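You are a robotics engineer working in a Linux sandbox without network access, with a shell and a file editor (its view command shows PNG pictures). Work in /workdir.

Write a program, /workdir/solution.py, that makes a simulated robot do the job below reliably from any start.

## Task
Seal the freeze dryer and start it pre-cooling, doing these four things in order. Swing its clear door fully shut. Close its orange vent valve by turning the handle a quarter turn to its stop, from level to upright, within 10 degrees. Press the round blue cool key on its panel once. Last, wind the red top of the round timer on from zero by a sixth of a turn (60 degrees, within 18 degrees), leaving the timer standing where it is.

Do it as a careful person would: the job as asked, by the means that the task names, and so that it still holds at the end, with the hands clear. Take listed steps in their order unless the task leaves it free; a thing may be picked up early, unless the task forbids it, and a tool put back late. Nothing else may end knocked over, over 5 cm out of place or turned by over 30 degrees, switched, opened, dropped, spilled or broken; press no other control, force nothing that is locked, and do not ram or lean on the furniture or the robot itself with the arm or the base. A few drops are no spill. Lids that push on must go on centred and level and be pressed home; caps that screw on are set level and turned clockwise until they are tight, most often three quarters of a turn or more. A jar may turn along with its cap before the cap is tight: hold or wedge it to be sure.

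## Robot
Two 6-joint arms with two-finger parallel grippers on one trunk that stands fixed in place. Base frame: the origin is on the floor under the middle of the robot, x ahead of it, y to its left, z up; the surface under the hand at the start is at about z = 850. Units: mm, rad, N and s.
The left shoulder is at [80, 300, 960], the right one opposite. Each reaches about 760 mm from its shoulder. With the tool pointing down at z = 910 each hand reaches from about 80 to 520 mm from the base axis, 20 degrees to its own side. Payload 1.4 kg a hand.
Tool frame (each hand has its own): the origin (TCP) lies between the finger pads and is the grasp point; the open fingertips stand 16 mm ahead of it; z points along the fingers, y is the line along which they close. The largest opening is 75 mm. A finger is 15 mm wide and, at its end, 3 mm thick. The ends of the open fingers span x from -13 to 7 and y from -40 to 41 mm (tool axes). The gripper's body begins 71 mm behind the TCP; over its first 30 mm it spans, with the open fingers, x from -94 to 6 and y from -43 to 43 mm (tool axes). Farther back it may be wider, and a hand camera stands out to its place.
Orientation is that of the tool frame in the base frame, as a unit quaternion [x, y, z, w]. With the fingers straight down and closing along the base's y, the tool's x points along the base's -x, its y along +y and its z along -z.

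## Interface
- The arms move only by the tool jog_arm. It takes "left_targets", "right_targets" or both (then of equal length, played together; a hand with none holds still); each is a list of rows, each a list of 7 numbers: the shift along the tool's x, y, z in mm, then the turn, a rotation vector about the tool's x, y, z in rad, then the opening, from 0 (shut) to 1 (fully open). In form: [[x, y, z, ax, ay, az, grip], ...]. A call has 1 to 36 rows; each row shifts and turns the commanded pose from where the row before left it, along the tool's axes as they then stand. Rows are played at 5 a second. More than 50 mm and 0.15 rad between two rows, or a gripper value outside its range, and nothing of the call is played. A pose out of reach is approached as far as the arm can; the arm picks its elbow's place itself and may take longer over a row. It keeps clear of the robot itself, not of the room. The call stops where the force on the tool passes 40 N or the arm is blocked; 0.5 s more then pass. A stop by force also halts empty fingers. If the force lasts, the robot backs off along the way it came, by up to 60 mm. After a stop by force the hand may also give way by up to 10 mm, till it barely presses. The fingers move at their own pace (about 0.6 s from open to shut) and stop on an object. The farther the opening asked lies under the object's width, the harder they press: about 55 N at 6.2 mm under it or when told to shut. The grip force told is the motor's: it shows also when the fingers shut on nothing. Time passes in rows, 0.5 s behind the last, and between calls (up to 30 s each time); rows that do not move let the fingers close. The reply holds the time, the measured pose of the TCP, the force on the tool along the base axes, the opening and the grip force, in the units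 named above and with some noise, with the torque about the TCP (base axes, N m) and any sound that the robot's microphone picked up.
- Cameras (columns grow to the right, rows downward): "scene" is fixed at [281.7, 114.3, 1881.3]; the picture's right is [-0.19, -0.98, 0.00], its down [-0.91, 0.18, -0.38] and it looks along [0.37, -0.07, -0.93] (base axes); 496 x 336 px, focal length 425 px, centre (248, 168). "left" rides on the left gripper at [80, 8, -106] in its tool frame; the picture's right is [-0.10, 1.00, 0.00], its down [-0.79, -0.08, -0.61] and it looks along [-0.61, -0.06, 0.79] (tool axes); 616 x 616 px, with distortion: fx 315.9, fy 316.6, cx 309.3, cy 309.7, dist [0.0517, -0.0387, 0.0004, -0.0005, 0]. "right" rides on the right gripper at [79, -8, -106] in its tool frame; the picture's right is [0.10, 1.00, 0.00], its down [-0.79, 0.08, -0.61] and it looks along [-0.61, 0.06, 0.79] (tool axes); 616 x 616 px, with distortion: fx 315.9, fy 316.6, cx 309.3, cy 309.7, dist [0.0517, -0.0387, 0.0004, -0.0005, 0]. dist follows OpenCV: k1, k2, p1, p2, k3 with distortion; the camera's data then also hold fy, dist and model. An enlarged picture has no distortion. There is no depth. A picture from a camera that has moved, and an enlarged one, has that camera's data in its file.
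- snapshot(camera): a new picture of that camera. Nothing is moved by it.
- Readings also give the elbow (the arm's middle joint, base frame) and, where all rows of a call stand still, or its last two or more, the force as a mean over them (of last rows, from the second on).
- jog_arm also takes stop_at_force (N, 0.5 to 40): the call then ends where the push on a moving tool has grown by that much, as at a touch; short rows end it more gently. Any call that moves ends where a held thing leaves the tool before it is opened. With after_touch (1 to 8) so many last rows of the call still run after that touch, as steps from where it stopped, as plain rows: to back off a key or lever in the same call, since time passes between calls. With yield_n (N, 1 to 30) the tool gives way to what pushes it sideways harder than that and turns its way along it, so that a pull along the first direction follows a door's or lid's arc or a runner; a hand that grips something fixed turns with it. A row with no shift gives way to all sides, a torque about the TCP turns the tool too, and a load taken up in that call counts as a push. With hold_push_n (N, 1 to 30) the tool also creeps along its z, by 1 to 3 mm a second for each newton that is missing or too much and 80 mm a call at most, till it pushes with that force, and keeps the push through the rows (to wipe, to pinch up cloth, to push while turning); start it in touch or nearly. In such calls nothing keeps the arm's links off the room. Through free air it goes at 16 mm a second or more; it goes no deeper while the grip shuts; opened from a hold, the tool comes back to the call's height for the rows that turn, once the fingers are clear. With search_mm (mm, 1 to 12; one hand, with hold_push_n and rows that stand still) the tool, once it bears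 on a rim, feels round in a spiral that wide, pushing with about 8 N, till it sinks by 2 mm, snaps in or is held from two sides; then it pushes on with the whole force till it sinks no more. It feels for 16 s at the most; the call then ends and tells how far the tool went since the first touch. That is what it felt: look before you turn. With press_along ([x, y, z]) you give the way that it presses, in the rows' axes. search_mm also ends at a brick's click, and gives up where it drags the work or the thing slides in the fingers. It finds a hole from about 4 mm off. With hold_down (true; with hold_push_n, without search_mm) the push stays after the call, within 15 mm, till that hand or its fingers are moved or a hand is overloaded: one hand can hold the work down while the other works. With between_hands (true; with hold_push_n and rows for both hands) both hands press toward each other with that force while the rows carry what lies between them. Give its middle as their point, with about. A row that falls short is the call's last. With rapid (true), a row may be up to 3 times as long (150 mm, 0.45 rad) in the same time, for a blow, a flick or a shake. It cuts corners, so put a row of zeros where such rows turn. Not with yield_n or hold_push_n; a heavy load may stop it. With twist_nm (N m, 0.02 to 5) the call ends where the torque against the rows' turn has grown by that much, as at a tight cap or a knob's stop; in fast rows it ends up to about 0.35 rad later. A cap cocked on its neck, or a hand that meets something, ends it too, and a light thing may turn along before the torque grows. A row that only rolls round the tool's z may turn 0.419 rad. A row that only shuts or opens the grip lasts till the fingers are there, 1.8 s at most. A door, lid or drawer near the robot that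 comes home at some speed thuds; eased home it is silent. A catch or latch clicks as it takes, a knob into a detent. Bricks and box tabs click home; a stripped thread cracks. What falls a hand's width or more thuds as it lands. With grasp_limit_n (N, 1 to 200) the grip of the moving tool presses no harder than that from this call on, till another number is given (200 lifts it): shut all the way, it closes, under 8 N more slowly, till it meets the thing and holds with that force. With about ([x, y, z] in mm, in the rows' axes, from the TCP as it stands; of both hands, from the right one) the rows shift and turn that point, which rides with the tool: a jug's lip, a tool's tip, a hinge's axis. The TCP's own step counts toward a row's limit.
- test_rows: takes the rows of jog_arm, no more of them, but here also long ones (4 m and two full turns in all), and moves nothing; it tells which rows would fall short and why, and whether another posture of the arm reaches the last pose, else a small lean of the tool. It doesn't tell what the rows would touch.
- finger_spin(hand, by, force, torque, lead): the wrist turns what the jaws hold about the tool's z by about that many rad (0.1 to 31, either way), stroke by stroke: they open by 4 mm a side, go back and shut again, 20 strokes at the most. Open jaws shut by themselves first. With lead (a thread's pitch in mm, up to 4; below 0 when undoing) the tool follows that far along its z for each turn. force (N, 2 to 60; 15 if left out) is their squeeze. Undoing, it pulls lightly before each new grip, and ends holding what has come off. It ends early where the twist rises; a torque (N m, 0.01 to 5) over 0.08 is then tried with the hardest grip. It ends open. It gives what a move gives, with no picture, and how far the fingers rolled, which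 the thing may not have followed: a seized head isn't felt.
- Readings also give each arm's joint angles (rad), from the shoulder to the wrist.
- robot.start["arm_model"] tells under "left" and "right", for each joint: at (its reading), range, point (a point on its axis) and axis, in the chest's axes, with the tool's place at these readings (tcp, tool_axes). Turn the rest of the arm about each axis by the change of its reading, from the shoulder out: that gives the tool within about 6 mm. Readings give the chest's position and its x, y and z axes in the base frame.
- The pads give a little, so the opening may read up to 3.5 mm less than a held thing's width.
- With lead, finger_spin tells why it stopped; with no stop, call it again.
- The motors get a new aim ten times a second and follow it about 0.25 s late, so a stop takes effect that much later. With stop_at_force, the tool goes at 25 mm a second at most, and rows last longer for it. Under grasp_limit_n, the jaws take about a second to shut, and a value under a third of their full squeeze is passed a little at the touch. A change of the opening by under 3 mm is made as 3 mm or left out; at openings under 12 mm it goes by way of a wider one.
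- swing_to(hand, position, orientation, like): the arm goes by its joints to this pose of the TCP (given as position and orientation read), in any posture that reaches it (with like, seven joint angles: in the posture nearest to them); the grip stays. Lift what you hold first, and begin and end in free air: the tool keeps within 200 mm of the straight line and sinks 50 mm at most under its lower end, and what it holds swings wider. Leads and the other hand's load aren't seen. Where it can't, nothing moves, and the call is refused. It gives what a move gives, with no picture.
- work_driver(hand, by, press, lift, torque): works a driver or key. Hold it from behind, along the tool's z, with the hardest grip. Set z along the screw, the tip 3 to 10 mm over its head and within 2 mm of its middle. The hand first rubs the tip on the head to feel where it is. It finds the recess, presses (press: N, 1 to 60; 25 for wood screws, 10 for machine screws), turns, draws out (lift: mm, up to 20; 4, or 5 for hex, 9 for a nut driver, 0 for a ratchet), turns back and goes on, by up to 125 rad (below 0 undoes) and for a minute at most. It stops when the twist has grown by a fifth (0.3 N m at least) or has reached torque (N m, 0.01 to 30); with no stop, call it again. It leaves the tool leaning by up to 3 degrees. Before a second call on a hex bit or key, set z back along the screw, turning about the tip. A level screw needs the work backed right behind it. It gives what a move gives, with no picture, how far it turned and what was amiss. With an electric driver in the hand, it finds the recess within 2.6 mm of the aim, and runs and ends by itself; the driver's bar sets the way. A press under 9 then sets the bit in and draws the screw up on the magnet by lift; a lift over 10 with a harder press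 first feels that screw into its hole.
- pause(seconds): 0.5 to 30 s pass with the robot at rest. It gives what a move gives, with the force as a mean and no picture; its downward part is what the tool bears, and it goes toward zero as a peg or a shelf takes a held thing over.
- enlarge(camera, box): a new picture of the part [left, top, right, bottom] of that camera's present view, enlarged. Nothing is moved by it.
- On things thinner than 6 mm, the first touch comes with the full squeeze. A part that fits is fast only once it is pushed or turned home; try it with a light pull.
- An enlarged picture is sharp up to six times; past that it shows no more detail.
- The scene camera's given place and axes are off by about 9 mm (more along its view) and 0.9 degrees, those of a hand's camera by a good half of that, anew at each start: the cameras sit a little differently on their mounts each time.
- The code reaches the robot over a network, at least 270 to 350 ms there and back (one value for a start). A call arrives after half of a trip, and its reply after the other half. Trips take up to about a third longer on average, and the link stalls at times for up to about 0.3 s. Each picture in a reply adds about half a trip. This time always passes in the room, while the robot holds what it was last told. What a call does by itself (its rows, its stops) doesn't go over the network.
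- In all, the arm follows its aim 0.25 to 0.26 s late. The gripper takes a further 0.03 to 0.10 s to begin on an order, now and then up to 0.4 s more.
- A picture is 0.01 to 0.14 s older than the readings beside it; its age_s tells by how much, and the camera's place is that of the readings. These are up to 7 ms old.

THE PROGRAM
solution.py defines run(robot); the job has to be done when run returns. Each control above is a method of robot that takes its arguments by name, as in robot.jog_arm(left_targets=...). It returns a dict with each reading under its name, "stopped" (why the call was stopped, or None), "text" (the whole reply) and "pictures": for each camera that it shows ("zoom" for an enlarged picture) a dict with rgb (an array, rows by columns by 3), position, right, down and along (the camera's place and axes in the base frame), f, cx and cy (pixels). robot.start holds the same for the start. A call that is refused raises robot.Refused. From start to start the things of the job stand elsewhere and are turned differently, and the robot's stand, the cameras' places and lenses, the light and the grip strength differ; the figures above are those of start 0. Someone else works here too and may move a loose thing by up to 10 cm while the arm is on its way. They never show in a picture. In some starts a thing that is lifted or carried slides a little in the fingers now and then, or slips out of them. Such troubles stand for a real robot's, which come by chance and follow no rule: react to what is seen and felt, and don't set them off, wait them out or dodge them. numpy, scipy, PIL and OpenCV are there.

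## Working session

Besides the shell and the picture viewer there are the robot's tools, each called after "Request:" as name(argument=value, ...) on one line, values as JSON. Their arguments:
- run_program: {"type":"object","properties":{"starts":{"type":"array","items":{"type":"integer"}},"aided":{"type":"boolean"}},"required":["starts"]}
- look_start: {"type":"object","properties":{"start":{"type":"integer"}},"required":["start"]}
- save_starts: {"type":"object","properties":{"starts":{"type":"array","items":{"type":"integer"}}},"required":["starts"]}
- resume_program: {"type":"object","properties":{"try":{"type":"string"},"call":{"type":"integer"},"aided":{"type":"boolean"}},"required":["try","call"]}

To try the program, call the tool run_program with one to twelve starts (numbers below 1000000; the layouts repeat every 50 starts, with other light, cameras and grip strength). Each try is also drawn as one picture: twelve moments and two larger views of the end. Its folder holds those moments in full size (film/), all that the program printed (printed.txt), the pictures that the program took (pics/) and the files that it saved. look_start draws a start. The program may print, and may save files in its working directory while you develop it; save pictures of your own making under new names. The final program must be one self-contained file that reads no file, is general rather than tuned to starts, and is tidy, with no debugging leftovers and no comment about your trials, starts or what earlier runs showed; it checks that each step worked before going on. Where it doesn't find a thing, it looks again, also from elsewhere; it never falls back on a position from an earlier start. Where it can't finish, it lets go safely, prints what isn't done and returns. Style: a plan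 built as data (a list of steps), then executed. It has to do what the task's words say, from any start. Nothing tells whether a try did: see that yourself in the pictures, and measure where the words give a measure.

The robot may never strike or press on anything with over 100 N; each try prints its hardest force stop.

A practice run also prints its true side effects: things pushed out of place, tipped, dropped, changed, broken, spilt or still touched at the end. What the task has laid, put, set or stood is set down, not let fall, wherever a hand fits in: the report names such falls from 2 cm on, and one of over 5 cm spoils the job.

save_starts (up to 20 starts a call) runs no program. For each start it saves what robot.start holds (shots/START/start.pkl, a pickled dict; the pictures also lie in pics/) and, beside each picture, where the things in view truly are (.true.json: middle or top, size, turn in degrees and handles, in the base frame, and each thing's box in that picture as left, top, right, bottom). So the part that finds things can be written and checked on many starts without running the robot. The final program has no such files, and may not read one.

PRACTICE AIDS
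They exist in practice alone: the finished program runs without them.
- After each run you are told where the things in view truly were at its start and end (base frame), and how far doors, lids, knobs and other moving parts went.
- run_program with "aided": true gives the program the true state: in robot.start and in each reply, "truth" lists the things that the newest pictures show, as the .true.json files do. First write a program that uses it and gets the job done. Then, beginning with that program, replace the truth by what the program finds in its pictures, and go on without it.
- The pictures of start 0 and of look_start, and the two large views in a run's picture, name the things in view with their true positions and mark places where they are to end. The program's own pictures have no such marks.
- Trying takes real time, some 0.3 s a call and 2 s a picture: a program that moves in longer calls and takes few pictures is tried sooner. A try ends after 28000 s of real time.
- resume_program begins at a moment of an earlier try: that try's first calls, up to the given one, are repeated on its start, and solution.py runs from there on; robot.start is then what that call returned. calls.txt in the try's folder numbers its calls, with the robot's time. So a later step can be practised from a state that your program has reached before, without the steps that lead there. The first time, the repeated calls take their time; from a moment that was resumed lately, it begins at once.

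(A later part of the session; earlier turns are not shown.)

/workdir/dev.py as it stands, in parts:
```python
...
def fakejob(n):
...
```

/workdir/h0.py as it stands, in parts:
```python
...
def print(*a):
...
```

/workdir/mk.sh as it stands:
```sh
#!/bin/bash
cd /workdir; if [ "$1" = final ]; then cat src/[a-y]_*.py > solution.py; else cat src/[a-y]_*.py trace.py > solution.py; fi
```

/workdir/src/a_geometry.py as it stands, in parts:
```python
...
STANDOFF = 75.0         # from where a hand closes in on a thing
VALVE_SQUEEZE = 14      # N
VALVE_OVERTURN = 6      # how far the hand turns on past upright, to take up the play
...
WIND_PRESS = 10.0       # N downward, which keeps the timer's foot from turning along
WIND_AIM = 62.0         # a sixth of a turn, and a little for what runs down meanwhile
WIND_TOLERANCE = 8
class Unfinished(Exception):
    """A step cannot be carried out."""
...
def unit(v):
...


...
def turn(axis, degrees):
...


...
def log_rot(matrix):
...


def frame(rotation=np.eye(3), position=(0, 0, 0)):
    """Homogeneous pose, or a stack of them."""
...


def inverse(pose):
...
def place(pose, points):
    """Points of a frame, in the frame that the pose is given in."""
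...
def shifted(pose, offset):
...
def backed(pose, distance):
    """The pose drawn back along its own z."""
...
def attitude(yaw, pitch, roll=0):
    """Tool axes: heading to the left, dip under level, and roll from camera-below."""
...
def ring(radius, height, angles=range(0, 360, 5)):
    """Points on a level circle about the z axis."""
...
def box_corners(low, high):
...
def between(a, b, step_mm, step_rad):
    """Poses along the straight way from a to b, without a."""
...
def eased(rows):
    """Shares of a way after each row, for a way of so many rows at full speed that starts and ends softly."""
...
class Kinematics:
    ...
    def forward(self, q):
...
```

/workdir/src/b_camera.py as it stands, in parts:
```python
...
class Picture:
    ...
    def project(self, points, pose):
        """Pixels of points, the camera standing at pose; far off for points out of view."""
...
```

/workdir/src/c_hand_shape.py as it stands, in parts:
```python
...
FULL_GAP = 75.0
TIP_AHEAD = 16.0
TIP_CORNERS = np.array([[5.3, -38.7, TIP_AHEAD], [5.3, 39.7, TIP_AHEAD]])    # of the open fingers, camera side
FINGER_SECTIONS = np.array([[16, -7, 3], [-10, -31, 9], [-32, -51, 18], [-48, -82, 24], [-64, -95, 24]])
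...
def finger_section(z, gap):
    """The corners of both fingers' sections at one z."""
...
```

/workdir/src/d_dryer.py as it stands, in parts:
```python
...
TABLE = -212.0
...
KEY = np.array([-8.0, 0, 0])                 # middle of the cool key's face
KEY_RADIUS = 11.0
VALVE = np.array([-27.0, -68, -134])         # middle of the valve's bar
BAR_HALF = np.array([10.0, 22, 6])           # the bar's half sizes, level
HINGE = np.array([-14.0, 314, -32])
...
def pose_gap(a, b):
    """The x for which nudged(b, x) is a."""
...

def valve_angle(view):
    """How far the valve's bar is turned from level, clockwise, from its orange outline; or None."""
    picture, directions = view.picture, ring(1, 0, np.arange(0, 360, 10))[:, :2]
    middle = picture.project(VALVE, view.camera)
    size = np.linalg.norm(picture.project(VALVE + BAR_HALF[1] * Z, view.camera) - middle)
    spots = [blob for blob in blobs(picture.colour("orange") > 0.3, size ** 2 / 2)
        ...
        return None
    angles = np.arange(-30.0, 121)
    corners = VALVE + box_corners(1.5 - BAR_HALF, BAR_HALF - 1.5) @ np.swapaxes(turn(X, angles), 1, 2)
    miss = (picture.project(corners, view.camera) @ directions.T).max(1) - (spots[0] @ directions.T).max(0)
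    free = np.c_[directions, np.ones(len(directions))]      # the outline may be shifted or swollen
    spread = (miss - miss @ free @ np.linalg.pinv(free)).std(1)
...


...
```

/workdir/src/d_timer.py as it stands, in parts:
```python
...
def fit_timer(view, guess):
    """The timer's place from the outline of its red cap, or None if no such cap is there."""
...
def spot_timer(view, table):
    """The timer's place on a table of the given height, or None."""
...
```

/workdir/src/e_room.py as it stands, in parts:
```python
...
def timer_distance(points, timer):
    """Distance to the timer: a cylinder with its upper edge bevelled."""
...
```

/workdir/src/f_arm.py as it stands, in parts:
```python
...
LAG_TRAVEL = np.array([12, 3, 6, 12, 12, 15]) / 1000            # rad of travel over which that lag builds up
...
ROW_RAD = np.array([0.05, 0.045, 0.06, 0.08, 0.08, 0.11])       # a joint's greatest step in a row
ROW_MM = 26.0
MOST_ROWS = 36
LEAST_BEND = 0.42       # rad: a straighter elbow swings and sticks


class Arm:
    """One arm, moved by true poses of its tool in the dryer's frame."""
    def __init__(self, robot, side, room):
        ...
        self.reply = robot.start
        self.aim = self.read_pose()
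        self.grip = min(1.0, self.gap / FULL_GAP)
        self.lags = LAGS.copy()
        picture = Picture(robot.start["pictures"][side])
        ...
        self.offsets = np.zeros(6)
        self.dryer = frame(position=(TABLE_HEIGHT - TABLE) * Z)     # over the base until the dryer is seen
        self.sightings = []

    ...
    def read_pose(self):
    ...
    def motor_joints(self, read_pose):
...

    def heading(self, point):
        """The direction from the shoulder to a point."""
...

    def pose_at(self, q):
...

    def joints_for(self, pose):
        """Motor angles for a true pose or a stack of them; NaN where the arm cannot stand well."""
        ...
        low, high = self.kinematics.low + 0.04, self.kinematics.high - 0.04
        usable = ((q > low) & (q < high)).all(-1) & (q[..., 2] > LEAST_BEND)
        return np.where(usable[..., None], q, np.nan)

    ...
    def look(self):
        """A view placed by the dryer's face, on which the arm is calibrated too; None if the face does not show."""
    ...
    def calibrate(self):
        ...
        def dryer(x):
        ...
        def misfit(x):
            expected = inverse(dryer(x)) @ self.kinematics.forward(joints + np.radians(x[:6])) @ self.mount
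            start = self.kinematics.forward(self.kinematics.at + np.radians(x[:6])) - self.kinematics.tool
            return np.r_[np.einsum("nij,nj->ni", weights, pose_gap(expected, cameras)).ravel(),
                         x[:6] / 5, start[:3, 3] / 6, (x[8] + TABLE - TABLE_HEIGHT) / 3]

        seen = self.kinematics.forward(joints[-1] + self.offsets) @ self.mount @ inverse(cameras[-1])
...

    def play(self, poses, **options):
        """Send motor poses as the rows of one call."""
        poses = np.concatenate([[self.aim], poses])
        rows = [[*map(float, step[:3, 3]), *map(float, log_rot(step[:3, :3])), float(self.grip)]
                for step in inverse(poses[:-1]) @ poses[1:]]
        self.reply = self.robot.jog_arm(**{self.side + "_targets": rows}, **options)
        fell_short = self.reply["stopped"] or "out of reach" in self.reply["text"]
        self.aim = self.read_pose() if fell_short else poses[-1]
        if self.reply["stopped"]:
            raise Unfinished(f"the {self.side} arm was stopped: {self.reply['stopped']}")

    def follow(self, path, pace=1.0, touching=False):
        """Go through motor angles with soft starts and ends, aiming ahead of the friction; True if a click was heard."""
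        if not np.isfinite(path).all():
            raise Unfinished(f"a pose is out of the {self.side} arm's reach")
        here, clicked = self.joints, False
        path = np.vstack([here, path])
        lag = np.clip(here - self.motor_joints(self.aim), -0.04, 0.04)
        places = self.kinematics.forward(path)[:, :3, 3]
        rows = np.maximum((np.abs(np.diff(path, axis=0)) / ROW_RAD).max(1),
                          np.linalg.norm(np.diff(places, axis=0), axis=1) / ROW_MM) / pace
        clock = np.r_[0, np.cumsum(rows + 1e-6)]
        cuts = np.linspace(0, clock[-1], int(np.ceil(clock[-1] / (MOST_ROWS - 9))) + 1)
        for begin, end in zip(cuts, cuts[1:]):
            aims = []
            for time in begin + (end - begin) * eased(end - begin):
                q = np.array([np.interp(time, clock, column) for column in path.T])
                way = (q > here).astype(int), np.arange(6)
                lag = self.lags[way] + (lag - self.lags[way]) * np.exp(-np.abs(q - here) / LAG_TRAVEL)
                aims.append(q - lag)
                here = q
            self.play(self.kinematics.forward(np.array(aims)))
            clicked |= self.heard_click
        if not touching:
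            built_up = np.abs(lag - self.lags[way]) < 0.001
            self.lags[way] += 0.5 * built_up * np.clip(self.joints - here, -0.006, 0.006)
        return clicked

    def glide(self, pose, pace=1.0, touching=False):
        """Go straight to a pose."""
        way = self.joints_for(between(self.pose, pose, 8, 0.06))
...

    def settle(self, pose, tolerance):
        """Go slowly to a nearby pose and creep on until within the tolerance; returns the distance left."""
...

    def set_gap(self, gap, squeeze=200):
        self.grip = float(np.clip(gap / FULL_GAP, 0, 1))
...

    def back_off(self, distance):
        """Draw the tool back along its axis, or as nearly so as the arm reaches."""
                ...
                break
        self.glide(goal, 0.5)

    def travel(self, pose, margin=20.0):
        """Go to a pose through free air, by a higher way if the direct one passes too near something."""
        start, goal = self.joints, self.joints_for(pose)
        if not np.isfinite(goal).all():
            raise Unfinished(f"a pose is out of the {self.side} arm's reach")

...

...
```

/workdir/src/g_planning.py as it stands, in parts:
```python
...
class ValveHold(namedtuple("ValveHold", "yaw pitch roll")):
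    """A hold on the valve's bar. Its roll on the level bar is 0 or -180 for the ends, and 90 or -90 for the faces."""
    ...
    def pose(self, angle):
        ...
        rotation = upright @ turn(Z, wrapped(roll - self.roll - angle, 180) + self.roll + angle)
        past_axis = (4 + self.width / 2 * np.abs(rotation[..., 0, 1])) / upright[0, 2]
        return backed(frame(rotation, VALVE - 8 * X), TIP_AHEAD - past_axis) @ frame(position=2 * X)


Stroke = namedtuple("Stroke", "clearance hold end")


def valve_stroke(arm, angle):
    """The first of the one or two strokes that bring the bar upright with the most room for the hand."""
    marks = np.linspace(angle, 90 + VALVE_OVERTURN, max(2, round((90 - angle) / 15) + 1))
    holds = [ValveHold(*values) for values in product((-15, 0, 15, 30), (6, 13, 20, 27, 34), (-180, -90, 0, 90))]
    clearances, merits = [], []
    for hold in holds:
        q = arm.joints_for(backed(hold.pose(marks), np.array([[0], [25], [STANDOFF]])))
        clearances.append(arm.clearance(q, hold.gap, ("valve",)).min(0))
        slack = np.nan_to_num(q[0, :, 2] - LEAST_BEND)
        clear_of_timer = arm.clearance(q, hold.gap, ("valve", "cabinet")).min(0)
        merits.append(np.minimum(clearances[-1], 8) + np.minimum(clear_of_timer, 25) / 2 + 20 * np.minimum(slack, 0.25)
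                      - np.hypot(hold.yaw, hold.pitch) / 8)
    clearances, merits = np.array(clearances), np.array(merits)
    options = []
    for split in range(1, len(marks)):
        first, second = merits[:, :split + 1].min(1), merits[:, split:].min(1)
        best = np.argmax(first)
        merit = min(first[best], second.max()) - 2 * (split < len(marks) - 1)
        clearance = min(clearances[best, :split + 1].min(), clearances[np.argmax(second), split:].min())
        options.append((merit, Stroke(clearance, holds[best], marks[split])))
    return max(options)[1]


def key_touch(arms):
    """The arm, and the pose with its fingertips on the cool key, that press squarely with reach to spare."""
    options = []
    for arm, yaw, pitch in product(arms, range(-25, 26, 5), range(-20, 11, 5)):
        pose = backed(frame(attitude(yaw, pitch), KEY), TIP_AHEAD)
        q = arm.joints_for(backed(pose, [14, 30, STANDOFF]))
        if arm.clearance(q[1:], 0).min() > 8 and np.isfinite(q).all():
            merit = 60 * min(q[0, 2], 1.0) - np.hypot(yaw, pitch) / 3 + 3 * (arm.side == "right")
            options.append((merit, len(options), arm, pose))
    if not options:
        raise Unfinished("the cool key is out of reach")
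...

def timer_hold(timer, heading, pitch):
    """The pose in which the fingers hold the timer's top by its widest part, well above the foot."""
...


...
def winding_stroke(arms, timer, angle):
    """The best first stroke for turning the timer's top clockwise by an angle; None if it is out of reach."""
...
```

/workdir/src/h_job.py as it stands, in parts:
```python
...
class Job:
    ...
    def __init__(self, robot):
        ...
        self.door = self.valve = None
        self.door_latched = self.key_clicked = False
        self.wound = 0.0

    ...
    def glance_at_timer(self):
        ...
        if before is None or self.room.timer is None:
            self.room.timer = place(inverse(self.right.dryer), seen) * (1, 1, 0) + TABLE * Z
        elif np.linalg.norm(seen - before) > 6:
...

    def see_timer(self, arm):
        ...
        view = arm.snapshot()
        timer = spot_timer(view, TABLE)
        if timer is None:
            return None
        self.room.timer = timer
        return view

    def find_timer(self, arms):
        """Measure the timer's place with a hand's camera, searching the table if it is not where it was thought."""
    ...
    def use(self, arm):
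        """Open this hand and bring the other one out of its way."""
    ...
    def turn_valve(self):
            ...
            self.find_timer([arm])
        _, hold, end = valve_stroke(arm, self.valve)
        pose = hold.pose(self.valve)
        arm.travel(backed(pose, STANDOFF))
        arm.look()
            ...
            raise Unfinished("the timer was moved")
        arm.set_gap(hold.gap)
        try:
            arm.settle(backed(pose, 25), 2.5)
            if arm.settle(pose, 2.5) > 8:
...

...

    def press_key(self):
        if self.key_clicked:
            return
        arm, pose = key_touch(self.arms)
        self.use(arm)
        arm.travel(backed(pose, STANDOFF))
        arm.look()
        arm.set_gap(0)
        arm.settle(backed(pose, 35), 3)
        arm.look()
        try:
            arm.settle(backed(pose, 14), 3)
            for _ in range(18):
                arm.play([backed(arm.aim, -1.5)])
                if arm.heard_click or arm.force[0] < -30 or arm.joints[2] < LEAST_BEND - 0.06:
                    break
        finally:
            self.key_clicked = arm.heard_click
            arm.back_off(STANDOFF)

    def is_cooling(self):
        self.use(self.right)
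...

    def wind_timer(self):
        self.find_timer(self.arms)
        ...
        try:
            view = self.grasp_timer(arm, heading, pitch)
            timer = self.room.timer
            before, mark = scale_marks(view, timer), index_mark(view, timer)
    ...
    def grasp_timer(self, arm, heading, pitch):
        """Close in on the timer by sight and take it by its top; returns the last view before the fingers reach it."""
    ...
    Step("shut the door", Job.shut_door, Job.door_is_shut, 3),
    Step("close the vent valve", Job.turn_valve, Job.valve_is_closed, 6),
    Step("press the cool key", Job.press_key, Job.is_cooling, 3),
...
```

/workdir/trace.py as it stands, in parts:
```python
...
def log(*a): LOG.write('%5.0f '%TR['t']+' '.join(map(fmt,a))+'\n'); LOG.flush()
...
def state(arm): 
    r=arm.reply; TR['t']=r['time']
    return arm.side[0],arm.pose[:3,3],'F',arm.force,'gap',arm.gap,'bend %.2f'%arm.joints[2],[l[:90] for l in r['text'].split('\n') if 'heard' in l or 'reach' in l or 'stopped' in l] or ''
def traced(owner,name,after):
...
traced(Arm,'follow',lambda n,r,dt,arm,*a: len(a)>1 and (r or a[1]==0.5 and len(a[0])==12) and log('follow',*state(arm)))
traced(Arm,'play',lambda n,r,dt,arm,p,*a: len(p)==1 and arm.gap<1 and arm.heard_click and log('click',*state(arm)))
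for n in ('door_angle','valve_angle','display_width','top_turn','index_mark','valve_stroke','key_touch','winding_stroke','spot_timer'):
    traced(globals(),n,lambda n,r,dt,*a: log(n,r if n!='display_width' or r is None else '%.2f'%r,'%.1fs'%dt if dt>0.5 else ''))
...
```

Request:
resume_program(try="018_start12", call=55)

```text
start 12: the program ran to its end; ended at 202 s after 13 calls; force stops 0; side effects: none; picture: runs/022_start12/film.png
truly, at the start (base frame, mm): freeze dryer door middle [700.0, 179.0, 1030.0], turned to 40.0 degrees (shut 0.0, open 115.0); vent valve middle [775.0, -100.0, 928.0], turned to 90.0 degrees (shut 0.0, open 90.0); cool key middle [796.0, -32.0, 1062.0], slid to -0.0 (shut 0.0, open 2.0); dial middle [542.0, -46.0, 898.0], turned to 0.0 degrees (shut 0.0, open 355.0); kitchen timer middle [542.0, -46.0, 867.0], turned 58.0 degrees; left cupboard door middle [429.0, 264.0, 460.0], turned to 0.0 degrees (shut 0.0, open 108.0); right cupboard door middle [429.0, -164.0, 460.0], turned to 0.0 degrees (shut 0.0, open 108.0)
truly, at the end (base frame, mm): freeze dryer door middle [786.0, 148.0, 1030.0], turned to -0.0 degrees (shut 0.0, open 115.0); vent valve middle [775.0, -100.0, 928.0], turned to -0.0 degrees (shut 0.0, open 90.0); cool key middle [796.0, -32.0, 1062.0], slid to -0.0 (shut 0.0, open 2.0); dial middle [542.0, -46.0, 898.0], turned to 0.0 degrees (shut 0.0, open 355.0); vacuum key middle [796.0, -94.0, 1062.0], slid to -0.0 (shut 0.0, open 2.0); freeze dryer power switch middle [793.0, -20.0, 920.0], turned to -11.0 degrees (shut 11.0, open -11.0); kitchen timer middle [542.0, -46.0, 867.0], turned 58.0 degrees; empty glass vial middle [930.0, -236.0, 874.0], turned -90.0 degrees;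 empty glass vial middle [930.0, -270.0, 874.0], turned -90.0 degrees; empty glass vial middle [970.0, -236.0, 874.0], turned -90.0 degrees; empty vial tray middle [950.0, -270.0, 861.0], turned -90.0 degrees; empty glass vial middle [930.0, -304.0, 874.0], turned -90.0 degrees; empty glass vial middle [970.0, -270.0, 874.0], turned -90.0 degrees; empty glass vial middle [970.0, -304.0, 874.0], turned -90.0 degrees; sponge middle [940.0, -400.0, 866.0]
truly, parts that move: freeze dryer door turns from 0 (shut) to 115 (open) degrees: 40 at the start, -0 to 40 on the way, -0 at the end; vent valve turns from 0 (shut) to 90 (open) degrees: 90 at the start, -0 to 90 on the way, -0 at the end; cool key slides from 0 (shut) to 2 (open) mm: -0 at the start, -0 to -0 on the way, -0 at the end; dial turns from 0 (shut) to 355 (open) degrees: 0 at the start, 0 to 0 on the way, 0 at the end; left cupboard door turns from 0 (shut) to 108 (open) degrees: 0 at the start, 0 to 0 on the way, 0 at the end; right cupboard door turns from 0 (shut) to 108 (open) degrees: 0 at the start, 0 to 0 on the way, 0 at the end; vacuum key slides from 0 (shut) to 2 (open) mm: -0 at the start, -0 to -0 on the way, -0 at the end; freeze dryer power switch turns from 11 (shut) to -11 (open) degrees: -11 at the start, -11 to -11 on the way, -11 at the end
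back 170.4 [766.3, -39.2, 1047.3] [4.9, 2.8, -0.8] []
(0.8, 14) 174.0 [755.5, -41.5, 1032.1] [9.2, 3.5, -1.3] ['a touch in row 5; it went on from row 27']
(0.8, 20) 184.1 [760.3, -40.6, 1034.4] [7.1, 3.1, -0.9] []
(1.2, 14) 190.7 [749.3, -43.6, 1021.4] [14.5, 5.6, -2.1] ['a touch in row 6; it went on from row 19']
(0.5, 14) 198.8 [740.3, -46.2, 1019.0] [6.4, 3.7, -1.1] ['a touch in row 14; it went on from row 31']
```

```bash
cd /workdir && cat > zz.py <<'E'
import cv2,glob,sys,numpy as np
fs=sum([sorted(glob.glob(f'runs/{r}/pics/*zoom*.png')) for r in sys.argv[1:]],[])
cv2.imwrite('v/a.png',np.hstack([cv2.resize(cv2.imread(f),(240,200)) for f in fs]))
E
python zz.py $(ls runs | tail -1)
```

```text
(no output)
```

View /workdir/v/a.png

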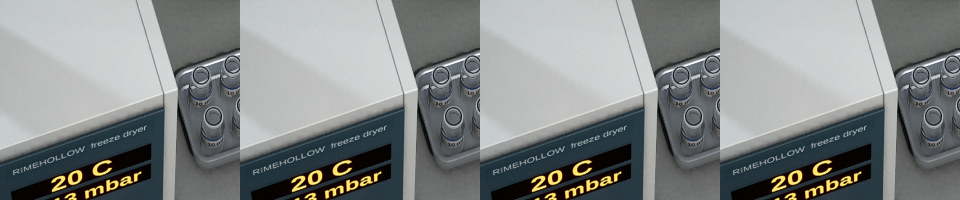

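```bash
cd /workdir && python - <<'E'
import re
def sub(f,a,b,n=1):
    s=open(f).read(); assert s.count(a)>=1,(f,a); open(f,'w').write(s.replace(a,b) if n==0 else s.replace(a,b,n))
sub('src/c_hand_shape.py',"TIP_CORNERS = np.array([[5.3, -38.7, TIP_AHEAD], [5.3, 39.7, TIP_AHEAD]])    # of the open fingers, camera side",
 "TIP_CORNERS = np.array([[5.3, -38.7, 14.5], [5.3, 39.7, 14.5]])     # of the open fingers, as the camera sees them")
f='src/f_arm.py'
sub(f,"""LEAST_BEND = 0.42       # rad: a straighter elbow swings and sticks
""","""LEAST_BEND = 0.42       # rad: a straighter elbow swings and sticks
FULL_STRETCH = 0.33     # rad: the straightest elbow that the arm allows
OFFSET_SPREAD = np.array([0.6, 0.8, 1.0, 4, 2.5, 3])            # how far a joint may be off its reading
""")
sub(f,"""        self.aim = self.read_pose()
        self.grip""","""        self.aim = self.read_pose()
        self.adrift = False         # whether a stop has left the commanded pose unsure
        self.grip""")
sub(f,"""        self.dryer = frame(position=(TABLE_HEIGHT - TABLE) * Z)     # over the base until the dryer is seen
""","""        self.dryer = frame(position=(TABLE_HEIGHT - TABLE) * Z)     # as the joints reach it; over the base until seen
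""")
sub(f,"""    def heading(self, point):""","""    def base_shift(self, offsets):
        \"\"\"How far the model with these offsets is out at the starting posture, where the readings are true.\"\"\"
        return (self.kinematics.forward(self.kinematics.at + offsets) - self.kinematics.tool)[:3, 3]

    @property
    def true_dryer(self):
        return shifted(self.dryer, -self.base_shift(self.offsets))

    def heading(self, point):""")
sub(f,"def joints_for(self, pose):","def joints_for(self, pose, least_bend=LEAST_BEND):")
sub(f,"(q[..., 2] > LEAST_BEND)","(q[..., 2] > least_bend)")
sub(f,"""            start = self.kinematics.forward(self.kinematics.at + np.radians(x[:6])) - self.kinematics.tool
            return np.r_[np.einsum("nij,nj->ni", weights, pose_gap(expected, cameras)).ravel(),
                         x[:6] / 5, start[:3, 3] / 6, (x[8] + TABLE - TABLE_HEIGHT) / 3]
""","""            table = x[8] + TABLE - self.base_shift(np.radians(x[:6]))[2]
            return np.r_[np.einsum("nij,nj->ni", weights, pose_gap(expected, cameras)).ravel(),
                         x[:6] / OFFSET_SPREAD, (table - TABLE_HEIGHT) / 3]
""")
s=open(f).read()
a=s.index("    def play(self"); b=s.index("    def glide(self")
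s=s[:a]+'''    def play(self, poses, **options):
        """Send motor poses as the rows of one call."""
        poses = np.concatenate([[self.aim], poses])
        rows = [[*map(float, step[:3, 3]), *map(float, log_rot(step[:3, :3])), float(self.grip)]
                for step in inverse(poses[:-1]) @ poses[1:]]
        self.reply = self.robot.jog_arm(**{self.side + "_targets": rows}, **options)
        self.aim = poses[-1]
        if self.reply["stopped"] or any(words in self.reply["text"] for words in ("out of reach", "a touch")):
            self.aim, self.adrift = self.read_pose(), True
        if self.reply["stopped"]:
            raise Unfinished(f"the {self.side} arm was stopped: {self.reply['stopped']}")

    def anchor(self):
        """In free air: command the arm to where it stands, if its commanded pose is unsure."""
        if self.adrift:
            pose = self.read_pose()
            self.reply = self.robot.swing_to(hand=self.side, position=pose[:3, 3].tolist(),
                                             orientation=Rotation.from_matrix(pose[:3, :3]).as_quat().tolist(),
                                             like=list(self.reply[self.side + "_joint angles"]))
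            self.aim, self.adrift = pose, False

    def lead(self, path):
        """For motor angles to be passed one after the other, aims that keep ahead of the joints' friction."""
        here, aims = self.joints, []
        lag = np.clip(here - self.motor_joints(self.aim), -0.04, 0.04)
        for q in path:
            full = self.lags[(q > here).astype(int), np.arange(6)]
            lag = full + (lag - full) * np.exp(-np.abs(q - here) / LAG_TRAVEL)
            aims.append(q - lag)
            here = q
        return np.array(aims)

    def follow(self, path, pace=1.0, touching=False):
        """Go through motor angles with soft starts and ends; True if a click was heard."""
        if not np.isfinite(path).all():
            raise Unfinished(f"a pose is out of the {self.side} arm's reach")
        path = np.vstack([self.joints, path])
        places = self.kinematics.forward(path)[:, :3, 3]
        rows = np.maximum((np.abs(np.diff(path, axis=0)) / ROW_RAD).max(1),
                          np.linalg.norm(np.diff(places, axis=0), axis=1) / ROW_MM) / pace
        clock = np.r_[0, np.cumsum(rows + 1e-6)]
        cuts = np.linspace(0, clock[-1], int(np.ceil(clock[-1] / (MOST_ROWS - 9))) + 1)
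        clicked = False
        for begin, end in zip(cuts, cuts[1:]):
            times = begin + (end - begin) * eased(end - begin)
            q = np.transpose([np.interp(times, clock, column) for column in path.T])
            aims = self.lead(q)
            self.play(self.kinematics.forward(aims))
            clicked |= self.heard_click
        if not touching and not self.adrift:
            way = (path[-1] > path[-2]).astype(int), np.arange(6)
            built_up = np.abs(q[-1] - aims[-1] - self.lags[way]) < 0.001
            self.lags[way] += 0.5 * built_up * np.clip(self.joints - q[-1], -0.006, 0.006)
        return clicked

'''+s[b:]
s=s.replace('''    def set_gap(self''','''    def poke(self, pose, depth, force):
        """Push steadily inward, through a pose and on by a depth or up to a force, and draw back in the same call."""
        before = pose[0, 3] - self.pose[0, 3]
        steps = np.cumsum(np.minimum(np.arange(1, MOST_ROWS - 5), 4))
        ahead = (before + depth) * steps / steps[-1] - before
        q = self.joints_for(shifted(pose, ahead[:, None] * X), FULL_STRETCH)
        q = q[np.isfinite(q).all(1)]
        back = self.joints_for(shifted(self.pose_at(q[-1]), np.outer((1, 3, 6, 9, 12, 14), -X)), FULL_STRETCH)
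        self.play(self.kinematics.forward(self.lead(np.vstack([q, back]))), stop_at_force=force, after_touch=len(back))

    def set_gap(self''')
s=s.replace('''        self.glide(goal, 0.5)

''','''        self.glide(goal, 0.5)
        self.anchor()

''')
s=s.replace('''        start, goal = self.joints, self.joints_for(pose)
''','''        self.anchor()
        start, goal = self.joints, self.joints_for(pose)
''')
open(f,'w').write(s)

f='src/g_planning.py'; s=open(f).read()
a=s.index("        past_axis ="); b=s.index("def timer_hold")
s=s[:a]+'''        past_axis = (4 + self.width / 2 * np.abs(rotation[..., 0, 1])) / upright[0, 2]
        return backed(frame(rotation, VALVE - 6 * X), TIP_AHEAD - past_axis) @ frame(position=2 * X)


Stroke = namedtuple("Stroke", "clearance hold end")


def valve_stroke(arm, angle):
    """The first of the strokes that bring the bar upright with the most room for the hand; None if out of reach."""
    marks = np.linspace(angle, 90 + VALVE_OVERTURN, max(2, round((90 - angle) / 15) + 1))
    holds = [ValveHold(*values) for values in product(range(-20, 41, 6), range(4, 37, 4), (-180, -90, 0, 90))]
    rooms, merits = [], []
    for hold in holds:
        q = arm.joints_for(backed(hold.pose(marks), np.array([[0], [20], [VALVE_STANDOFF]])))
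        rooms.append(arm.clearance(q, hold.gap, ("valve", "cabinet")).min(0))
        off_cabinet = arm.clearance(q[0], hold.gap, ("valve", "timer"))
        slack = np.nan_to_num(q[0, :, 2] - LEAST_BEND)
        merits.append(np.minimum(off_cabinet, 8) + np.minimum(rooms[-1], 12) + np.minimum(rooms[-1], 25) / 2
                      + 20 * np.minimum(slack, 0.25) - np.hypot(hold.yaw, hold.pitch) / 8)
    rooms, merits = np.array(rooms), np.array(merits)
    plans = {len(marks) - 1: (np.inf, Stroke(np.inf, None, None))}      # the best way on from each mark
    for first in reversed(range(len(marks) - 1)):
        options = []
        for last in range(first + 1, len(marks)):
            best = np.argmax(merits[:, first:last + 1].min(1))
            merit = min(merits[best, first:last + 1].min(), plans[last][0]) - 2
            clearance = min(rooms[best, first:last + 1].min(), plans[last][1].clearance)
            options.append((merit, Stroke(clearance, holds[best], marks[last])))
        plans[first] = max(options, key=lambda option: option[0])
    merit, stroke = plans[0]
    return stroke if np.isfinite(merit) else None


KeyTouch = namedtuple("KeyTouch", "arm gap pose depth")


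def key_touch(arms):
    """The squarest way to touch the cool key with reach to spare: by the shut tips or, for more reach, by one open tip."""
    yaw, pitch, roll = np.array(list(product(range(-45, 46, 5), range(-25, 16, 5), (0, -90, 90)))).T
    rotations, depths, options = attitude(yaw, pitch, roll), np.arange(0, 20.0), []
    for arm, gap in product(arms, (0, FULL_GAP)):
        corners = np.vstack(finger_section(TIP_AHEAD, gap)) @ np.swapaxes(rotations, 1, 2)
        foremost = corners[np.arange(len(corners)), np.argmax(corners[..., 0], 1)]
        poses = frame(rotations, KEY + 4 * unit(arm.shoulder * (0, 1, 1)) - foremost)
        q = arm.joints_for(shifted(poses, depths[:, None, None] * X), FULL_STRETCH)
        reach = np.isfinite(q).all(-1).sum(0) - 1
        merits = (3 * np.minimum(reach, 10) + reach / 2 - np.hypot(yaw, pitch) / 5 - 4 * (gap > 0) - 2 * (roll != 0)
                  + 3 * (arm.side == "right"))
        options += [(merit, KeyTouch(arm, gap, pose, depth)) for merit, pose, depth in zip(merits, poses, reach) if depth >= 0]
    for _, touch in sorted(options, key=lambda option: -option[0]):
        q = touch.arm.joints_for(shifted(touch.pose, np.outer((0, 20, 40, STANDOFF), -X)), FULL_STRETCH)
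        if touch.arm.clearance(q, touch.gap, ("cabinet",)).min() > 15:
            return touch
    raise Unfinished("the cool key is out of reach")


'''+s[b:]
open(f,'w').write(s)
sub('src/a_geometry.py',"VALVE_SQUEEZE = 14 ","VALVE_STANDOFF = 45.0\nVALVE_SQUEEZE = 14 ")
sub('src/a_geometry.py',"WIND_AIM = 62.0 ","WIND_AIM = 64.0 ")
E
cat r7.py
```

```text
exec(open('dev.py').read())
for n in range(20):
    j=fakejob(n); t0=time.time(); s=valve_stroke(j.right,0); t1=time.time()
    s2=valve_stroke(j.right,s.end) if s.end<90 else None
    a,p=key_touch(j.arms); t2=time.time(); w=winding_stroke(j.arms,j.room.timer,62); t3=time.time()
    f=lambda s: s and (round(s.clearance),tuple(s.hold),round(s.end))
    print(n,j.room.timer[:2],f(s),f(s2),'| key',a.side,p[:3,2],'|',w and (round(w.clearance),w.arm.side,w.pitch,round(w.heading),round(w.sweep)),[timer_lookout(a,j.room.timer) is not None for a in j.arms],'%.1f %.1f %.1f'%(t1-t0,t2-t1,t3-t2))
```

```bash
cd /workdir && python - <<'E'
def sub(f,a,b,n=1):
    s=open(f).read(); assert s.count(a)>=1,(f,a); open(f,'w').write(s.replace(a,b) if n==0 else s.replace(a,b,n))
f='src/f_arm.py'; s=open(f).read()
a=s.index("    def poke(self"); b=s.index("    def set_gap(self")
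s=s[:a]+'''    def poke(self, pose, force):
        """Push steadily toward a pose, up to a force or the end of the arm's reach, and draw back in the same call."""
        way = self.joints_for(between(self.pose, pose, 0.1, 0.01), FULL_STRETCH)
        way = way[np.isfinite(way).all(1)]
        if not len(way):
            raise Unfinished(f"a pose is out of the {self.side} arm's reach")
        back = self.joints_for(shifted(self.pose_at(way[-1]), np.outer((1, 3, 6, 9, 12, 14), -X)), FULL_STRETCH)
        steps = np.cumsum(np.minimum(np.arange(1, MOST_ROWS - len(back) + 1), 4))
        path = np.vstack([way[(len(way) - 1) * steps // steps[-1]], back])
        self.play(self.kinematics.forward(self.lead(path)), stop_at_force=force, after_touch=len(back))

'''+s[b:]
open(f,'w').write(s)
f='src/g_planning.py'
sub(f,'"arm gap pose depth"','"arm gap pose"')
sub(f,"np.arange(0, 20.0), []","np.arange(-4, 20.0), []")
sub(f,"reach = np.isfinite(q).all(-1).sum(0) - 1","reach = np.where(np.isfinite(q).all(-1), depths[:, None], -np.inf).max(0)")
sub(f,"options += [(merit, KeyTouch(arm, gap, pose, depth)) for merit, pose, depth in zip(merits, poses, reach) if depth >= 0]",
 "options += [(merit, KeyTouch(arm, gap, pose)) for merit, pose in zip(merits, poses) if np.isfinite(merit)]")
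sub(f,"np.outer((0, 20, 40, STANDOFF), -X)","np.outer((4, 20, 40, STANDOFF), -X)")
f='src/h_job.py'; s=open(f).read()
a=s.index("    def press_key(self"); b=s.index("    def is_cooling(self")
s=s[:a]+'''    def press_key(self):
        """One firm press: the key switches over anew each time that it is touched."""
        if self.pokes and self.is_cooling():
            return
        arm, gap, pose = key_touch(self.arms)
        self.use(arm)
        arm.set_gap(gap)
        for distance, move in ((STANDOFF, arm.travel), (35, arm.glide)):
            move(shifted(pose, -distance * X))
            arm.look()
        try:
            if arm.settle(shifted(pose, -12 * X), 2.5) > 6:
                raise Unfinished("the finger did not get to the key")
            self.pokes += 1
            arm.poke(shifted(pose, (KEY_TRAVEL + 1 + 3 * self.pokes) * X), 15 + 5 * self.pokes)
        finally:
            arm.back_off(STANDOFF - 12)

'''+s[b:]
s=s.replace("self.door_latched = self.key_clicked = False","self.door_latched = False\n        self.pokes = 0")
s=s.replace("place(inverse(self.right.dryer), seen)","place(inverse(self.right.true_dryer), seen)")
s=s.replace('''        timer = spot_timer(view, TABLE)
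        if timer is None:
''','''        timer = spot_timer(view, TABLE)
        if timer is None and self.room.timer is not None:
            timer = fit_timer(view, self.room.timer)
        if timer is None:
''')
s=s.replace('''        _, hold, end = valve_stroke(arm, self.valve)
        pose = hold.pose(self.valve)
        arm.travel(backed(pose, STANDOFF))''','''        stroke = valve_stroke(arm, self.valve)
        if stroke is None:
            raise Unfinished("the valve is out of reach")
        _, hold, end = stroke
        pose = hold.pose(self.valve)
        arm.set_gap(hold.gap)
        arm.travel(backed(pose, VALVE_STANDOFF))''')
s=s.replace('''        arm.set_gap(hold.gap)
        try:
            arm.settle(backed(pose, 25), 2.5)''','''        try:
            arm.settle(backed(pose, 22), 2.5)''')
s=s.replace('''            arm.set_gap(hold.gap)
            arm.back_off(STANDOFF)''','''            arm.set_gap(hold.gap)
            arm.back_off(VALVE_STANDOFF)''')
open(f,'w').write(s)
sub('src/d_dryer.py',"KEY_RADIUS = 11.0\n","KEY_RADIUS = 11.0\nKEY_TRAVEL = 2.0\n")
sub('trace.py',"traced(Arm,'play',lambda n,r,dt,arm,p,*a: len(p)==1 and arm.gap<1 and arm.heard_click and log('click',*state(arm)))","traced(Arm,'poke',lambda n,r,dt,arm,p,*a: log('poke',*state(arm),p))")
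sub('trace.py',"'stopped' in l]","'stopped' in l or 'touch' in l]")
E
cat > r7.py <<'E'
exec(open('dev.py').read())
for n in map(int,sys.argv[1:]) if sys.argv[1:] else range(20):
    j=fakejob(n); t0=time.time(); s=valve_stroke(j.right,0); t1=time.time(); S=[s]
    while S[-1] and S[-1].end<90: S.append(valve_stroke(j.right,S[-1].end))
    t1b=time.time(); a,g,p=key_touch(j.arms); t2=time.time(); w=winding_stroke(j.arms,j.room.timer,62); t3=time.time()
    f=lambda s: s and (round(s.clearance),tuple(s.hold),round(s.end))
    print(n,j.room.timer[:2],*map(f,S),'| key',a.side,g,p[:3,2],p[:3,0].round(1),'|',w and (round(w.clearance),w.arm.side,w.pitch,round(w.heading),round(w.sweep)),'%.1f %.1f %.1f'%(t1-t0,t2-t1b,t3-t2))
E
python r7.py
```

```text
0 [-143.   51.] (26, (16, 20, -90), 48) (26, (10, 16, 0), 96) | key right 0 [ 0.99 -0.09  0.09] [ 0.1  1.  -0. ] | (29, 'left', 34, 6, 62) 1.7 0.1 0.4
1 [-174.   59.] (27, (-2, 24, -90), 96) | key right 0 [1. 0. 0.] [ 0.  0. -1.] | (41, 'left', 52, 3, 62) 1.9 0.1 0.8
2 [-174. -135.] (22, (-8, 20, 0), 64) (24, (-20, 24, -90), 96) | key right 0 [1. 0. 0.] [ 0.  0. -1.] | (41, 'right', 60, 40, 62) 1.9 0.1 0.6
3 [-189.    2.] (27, (16, 24, -90), 96) | key right 0 [1. 0. 0.] [ 0.  0. -1.] | (41, 'right', 52, 59, 62) 1.9 0.1 0.8
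4 [-377. -108.] (33, (-2, 24, -90), 96) | key right 0 [1. 0. 0.] [ 0.  0. -1.] | (41, 'right', 80, 58, 62) 2.0 0.1 1.0
5 [-390. -190.] (24, (10, 20, -90), 64) (24, (-2, 8, 0), 96) | key left 0 [1. 0. 0.] [ 0.  0. -1.] | (41, 'right', 80, 62, 62) 1.6 0.1 1.0
6 [-393.  -97.] (33, (-2, 24, -90), 96) | key right 0 [1. 0. 0.] [ 0.  0. -1.] | (41, 'right', 80, 61, 62) 1.8 0.1 1.0
7 [-199. -125.] (22, (-8, 20, 0), 80) (27, (-2, 16, -180), 96) | key right 0 [1. 0. 0.] [ 0.  0. -1.] | (41, 'right', 60, 47, 62) 1.7 0.1 0.7
8 [-327.   -2.] (33, (-2, 24, -90), 96) | key right 0 [1. 0. 0.] [ 0.  0. -1.] | (41, 'right', 80, 67, 62) 1.8 0.1 1.0
9 [-348. -164.] (33, (4, 24, -90), 96) | key right 0 [1. 0. 0.] [ 0.  1. -0.] | (41, 'right', 80, 55, 62) 1.7 0.1 1.0
10 [-150.  -94.] (13, (40, 28, -90), 80) (13, (-20, 20, -90), 96) | key right 0 [1. 0. 0.] [ 0.  0. -1.] | (41, 'right', 52, 49, 62) 1.8 0.1 0.6
11 [-109.   43.] (25, (22, 16, -90), 48) (26, (10, 12, 0), 96) | key right 0 [ 0.99 -0.09  0.09] [ 0.1  1.  -0. ] | (21, 'left', 30, -9, 31) 1.5 0.1 0.3
12 [-258.  -14.] (25, (10, 20, -90), 64) (25, (-8, 8, 0), 96) | key right 0 [ 0.99 -0.09  0.09] [ 0.1  1.  -0. ] | (41, 'right', 60, 59, 62) 1.5 0.1 0.8
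13 [-143. -117.] (6, (-2, 20, 0), 64) (6, (-2, 20, -180), 80) (11, (-8, 16, -90), 96) | key right 0 [ 0.99 -0.09  0.09] [ 0.1  1.  -0. ] | (41, 'right', 45, 45, 62) 1.6 0.1 0.4
14 [-241.   29.] (28, (-2, 24, -90), 96) | key right 0 [1. 0. 0.] [ 0.  0. -1.] | (41, 'right', 60, 64, 62) 1.7 0.1 0.8
15 [-50. -88.] (-2, (-8, 16, -90), 32) (1, (-14, 8, -90), 48) (6, (-14, 12, -90), 64) (8, (28, 16, -90), 96) | key right 0 [1. 0. 0.] [ 0.  0. -1.] | (12, 'right', 30, 41, 31) 1.7 0.1 0.3
16 [-333. -280.] (33, (-2, 24, -90), 96) | key right 0 [1. 0. 0.] [ 0.  0. -1.] | (41, 'right', 80, 21, 62) 1.7 0.1 0.6
17 [-218. -182.] (23, (4, 20, 0), 48) (26, (-8, 16, 0), 96) | key right 0 [ 0.99 -0.09  0.09] [ 0.1  1.  -0. ] | (41, 'right', 60, 40, 62) 1.5 0.1 0.5
18 [-276. -212.] (25, (10, 20, -90), 64) (25, (-8, 8, 0), 96) | key left 0 [1. 0. 0.] [ 0.  0. -1.] | (41, 'right', 80, 52, 62) 1.6 0.1 0.9
19 [-280. -142.] (26, (-2, 24, -90), 96) | key right 0 [1. 0. 0.] [ 0.  0. -1.] | (41, 'right', 80, 48, 62) 1.7 0.1 0.9
```

```bash
cd /workdir && cat > r9.py <<'E'
exec(open('dev.py').read())
n=int(sys.argv[1]); j=fakejob(n); arm=j.right
if len(sys.argv)>2: arm.dryer[0,3]+=float(sys.argv[2])
marks=np.linspace(0,96,13)
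for roll in (-180,-90,0,90):
    holds=[ValveHold(y,p,roll) for y in range(-30,51,4) for p in range(0,41,3)]; R=[];C=[];B=[]
    for h in holds:
        q=arm.joints_for(backed(h.pose(marks),np.array([[0],[20],[VALVE_STANDOFF]])))
        R.append(arm.clearance(q,h.gap,("valve","cabinet")).min(0)); C.append(arm.clearance(q[0],h.gap,("valve","timer")))
    R=np.array(R);C=np.array(C); M=np.where(C>2,R,-99)
    print(roll,' '.join('%d:%d%s'%(m,max(-99,M[:,k].max()),tuple(holds[M[:,k].argmax()][:2])) for k,m in enumerate(marks)).replace(', ',','))
E
python r9.py 13; python r9.py 13 15; python r9.py 10; python r9.py 15
```

```text
-180 0:-99(-30,0) 8:-99(-30,0) 16:-99(-30,0) 24:-99(-30,0) 32:-99(-30,0) 40:-99(-30,0) 48:-99(-30,0) 56:13(-2,24) 64:12(6,27) 72:10(6,27) 80:14(-10,6) 88:18(-6,9) 96:18(-2,18)
-90 0:21(18,30) 8:23(10,27) 16:24(6,24) 24:25(18,27) 32:21(26,24) 40:23(34,24) 48:21(38,21) 56:20(42,18) 64:10(42,15) 72:7(42,15) 80:10(-10,15) 88:17(-6,18) 96:20(-2,21)
0 0:17(-6,18) 8:22(-2,21) 16:25(2,21) 24:23(6,24) 32:20(14,24) 40:16(22,24) 48:17(-18,18) 56:17(-14,21) 64:14(-10,24) 72:11(-10,24) 80:7(-6,24) 88:1(6,24) 96:-2(14,24)
90 0:22(-2,33) 8:17(-6,33) 16:10(22,33) 24:4(22,33) 32:-99(-30,0) 40:-99(-30,0) 48:-99(-30,0) 56:-99(-30,0) 64:-99(-30,0) 72:-99(-30,0) 80:-99(-30,0) 88:-99(-30,0) 96:-99(-30,0)
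-180 0:-99(-30,0) 8:-99(-30,0) 16:-99(-30,0) 24:-99(-30,0) 32:-99(-30,0) 40:-99(-30,0) 48:-99(-30,0) 56:6(2,21) 64:6(14,27) 72:7(22,27) 80:5(30,24) 88:11(-2,6) 96:11(2,15)
-90 0:14(6,21) 8:14(18,24) 16:17(10,21) 24:16(18,21) 32:16(26,21) 40:15(30,18) 48:17(34,18) 56:12(38,15) 64:4(38,12) 72:0(38,12) 80:2(-6,12) 88:7(-2,15) 96:11(2,18)
0 0:9(-2,15) 8:13(2,18) 16:19(2,18) 24:16(10,18) 32:14(10,21) 40:12(22,18) 48:13(-18,12) 56:11(-10,18) 64:10(-6,21) 72:8(-10,21) 80:7(-6,24) 88:1(6,24) 96:-2(14,24)
90 0:14(-6,27) 8:10(2,30) 16:4(6,30) 24:-25(-2,3) 32:-99(-30,0) 40:-99(-30,0) 48:-99(-30,0) 56:-99(-30,0) 64:-99(-30,0) 72:-99(-30,0) 80:-99(-30,0) 88:-99(-30,0) 96:-99(-30,0)
-180 0:-99(-30,0) 8:-99(-30,0) 16:-99(-30,0) 24:-99(-30,0) 32:-99(-30,0) 40:-99(-30,0) 48:5(-6,27) 56:8(-14,21) 64:10(-10,24) 72:8(-10,24) 80:10(-18,3) 88:16(-18,9) 96:21(-18,15)
-90 0:39(50,36) 8:38(42,39) 16:37(38,39) 24:37(34,39) 32:38(30,39) 40:39(22,39) 48:35(30,33) 56:34(34,30) 64:32(38,27) 72:30(42,24) 80:29(46,27) 88:29(50,24) 96:31(-22,24)
0 0:22(-22,21) 8:28(-18,24) 16:28(-14,27) 24:27(-6,27) 32:25(-2,30) 40:26(10,39) 48:30(26,36) 56:28(34,30) 64:29(42,27) 72:30(50,21) 80:26(50,15) 88:21(50,9) 96:9(42,0)
90 0:38(38,39) 8:35(38,39) 16:35(42,39) 24:32(46,36) 32:-99(-30,0) 40:-99(-30,0) 48:-99(-30,0) 56:-99(-30,0) 64:-99(-30,0) 72:-99(-30,0) 80:-99(-30,0) 88:-99(-30,0) 96:-99(-30,0)
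-180 0:-99(-30,0) 8:-99(-30,0) 16:-99(-30,0) 24:-99(-30,0) 32:-99(-30,0) 40:-99(-30,0) 48:-17(2,30) 56:-17(18,33) 64:-16(22,30) 72:-16(-22,18) 80:-16(-22,12) 88:-15(-26,0) 96:-10(-26,0)
-90 0:-1(-10,21) 8:-1(-14,24) 16:-1(50,33) 24:0(50,33) 32:1(-26,6) 40:4(-26,6) 48:6(-26,9) 56:8(-26,12) 64:10(-22,15) 72:11(2,15) 80:11(30,21) 88:12(46,27) 96:10(50,24)
0 0:12(22,24) 8:8(26,21) 16:5(30,18) 24:1(34,21) 32:-2(38,21) 40:-6(42,18) 48:-8(46,15) 56:-13(50,15) 64:-16(-22,3) 72:-16(10,21) 80:-16(-30,12) 88:-16(-26,15) 96:-18(-30,3)
90 0:0(-10,27) 8:0(-22,27) 16:-1(-2,39) 24:-3(22,39) 32:-99(-30,0) 40:-99(-30,0) 48:-99(-30,0) 56:-99(-30,0) 64:-99(-30,0) 72:-99(-30,0) 80:-99(-30,0) 88:-99(-30,0) 96:-99(-30,0)
```

```bash
cd /workdir && python - <<'E'
def sub(f,a,b,n=1):
    s=open(f).read(); assert s.count(a)>=1,(f,a); open(f,'w').write(s.replace(a,b) if n==0 else s.replace(a,b,n))
f='src/d_dryer.py'
sub(f,'''def valve_angle(view):''','''def bar_corners(angles, inset=0.0):
    """The corners of the valve's bar, for each angle."""
    return VALVE + box_corners(inset - BAR_HALF, BAR_HALF - inset) @ np.swapaxes(turn(X, angles), 1, 2)


def valve_angle(view):''')
sub(f,'''    corners = VALVE + box_corners(1.5 - BAR_HALF, BAR_HALF - 1.5) @ np.swapaxes(turn(X, angles), 1, 2)
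    miss = (picture.project(corners, view.camera) @ directions.T).max(1) - (spots[0] @ directions.T).max(0)
''','''    extents = (picture.project(bar_corners(angles, 1.5), view.camera) @ directions.T).max(1)
    miss = extents - (spots[0] @ directions.T).max(0)
''')
f='src/g_planning.py'
sub(f,'''    rooms, merits = np.array(rooms), np.array(merits)
''','''    rooms, merits = np.array(rooms), np.array(merits)
    if arm.room.timer is not None:
        rooms = np.minimum(rooms, timer_distance(bar_corners(marks), arm.room.timer).min(1) + TIGHT)
''')
sub(f,'''KeyTouch = namedtuple''','''def timer_nudge(arm, angle):
    """The least shift of the timer that leaves room to turn the valve."""
    timer, options = arm.room.timer, []
    for offset in np.vstack([ring(distance, 0, range(90, 271, 45)) for distance in (20, 35)]):
        arm.room.timer = timer + offset
        options.append((min(valve_stroke(arm, angle).clearance, 12) - np.linalg.norm(offset) / 5, tuple(offset)))
    arm.room.timer = timer
    return np.array(max(options)[1])


KeyTouch = namedtuple''')
sub('src/a_geometry.py',"VALVE_SQUEEZE = 14 ","TIGHT = 3.0             # less clearance than this means a touch\nVALVE_SQUEEZE = 14 ")
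f='src/h_job.py'
sub(f,'''        _, hold, end = stroke
''','''        clearance, hold, end = stroke
        if clearance < TIGHT and self.room.timer is not None and not self.timer_nudged:
            return self.nudge_timer(timer_nudge(arm, self.valve))
''')
sub(f,"self.door_latched = False","self.door_latched = self.timer_nudged = False")
s=open(f).read()
a=s.index("    def wind_timer(self"); b=s.index("        try:\n            view = self.grasp_timer")
s=s[:a]+'''    def reach_for_timer(self, angle):
        """Bring a hand in front of the timer, set for turning its top by an angle."""
        winding = winding_stroke(self.arms, self.room.timer, angle)
        if winding is None or winding.clearance < TIGHT:
            raise Unfinished("the timer is out of reach")
        self.use(winding.arm)
        winding.arm.travel(backed(timer_hold(self.room.timer, winding.heading, winding.pitch), STANDOFF))
        return winding

    def nudge_timer(self, offset):
        _, arm, pitch, heading, _ = self.reach_for_timer(0)
        try:
            self.grasp_timer(arm, heading, pitch)
            self.timer_nudged = True
            arm.settle(shifted(arm.pose, offset), 4)
            self.room.timer = self.room.timer + offset
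        finally:
            arm.set_gap(FULL_GAP)
            arm.back_off(STANDOFF)

    def wind_timer(self):
        self.find_timer(self.arms)
        _, arm, pitch, heading, sweep = self.reach_for_timer(WIND_AIM - self.wound)
'''+s[b:]
s=s.replace("Job.valve_is_closed, 6","Job.valve_is_closed, 8")
open(f,'w').write(s)
sub('trace.py',"'valve_stroke',","'valve_stroke','timer_nudge',")
E
./mk.sh; python - <<'E'
exec(open('/workdir/dev.py').read())
j=fakejob(15); print(timer_nudge(j.right,0))
E
```

```text
[ -0. -35.   0.]
```

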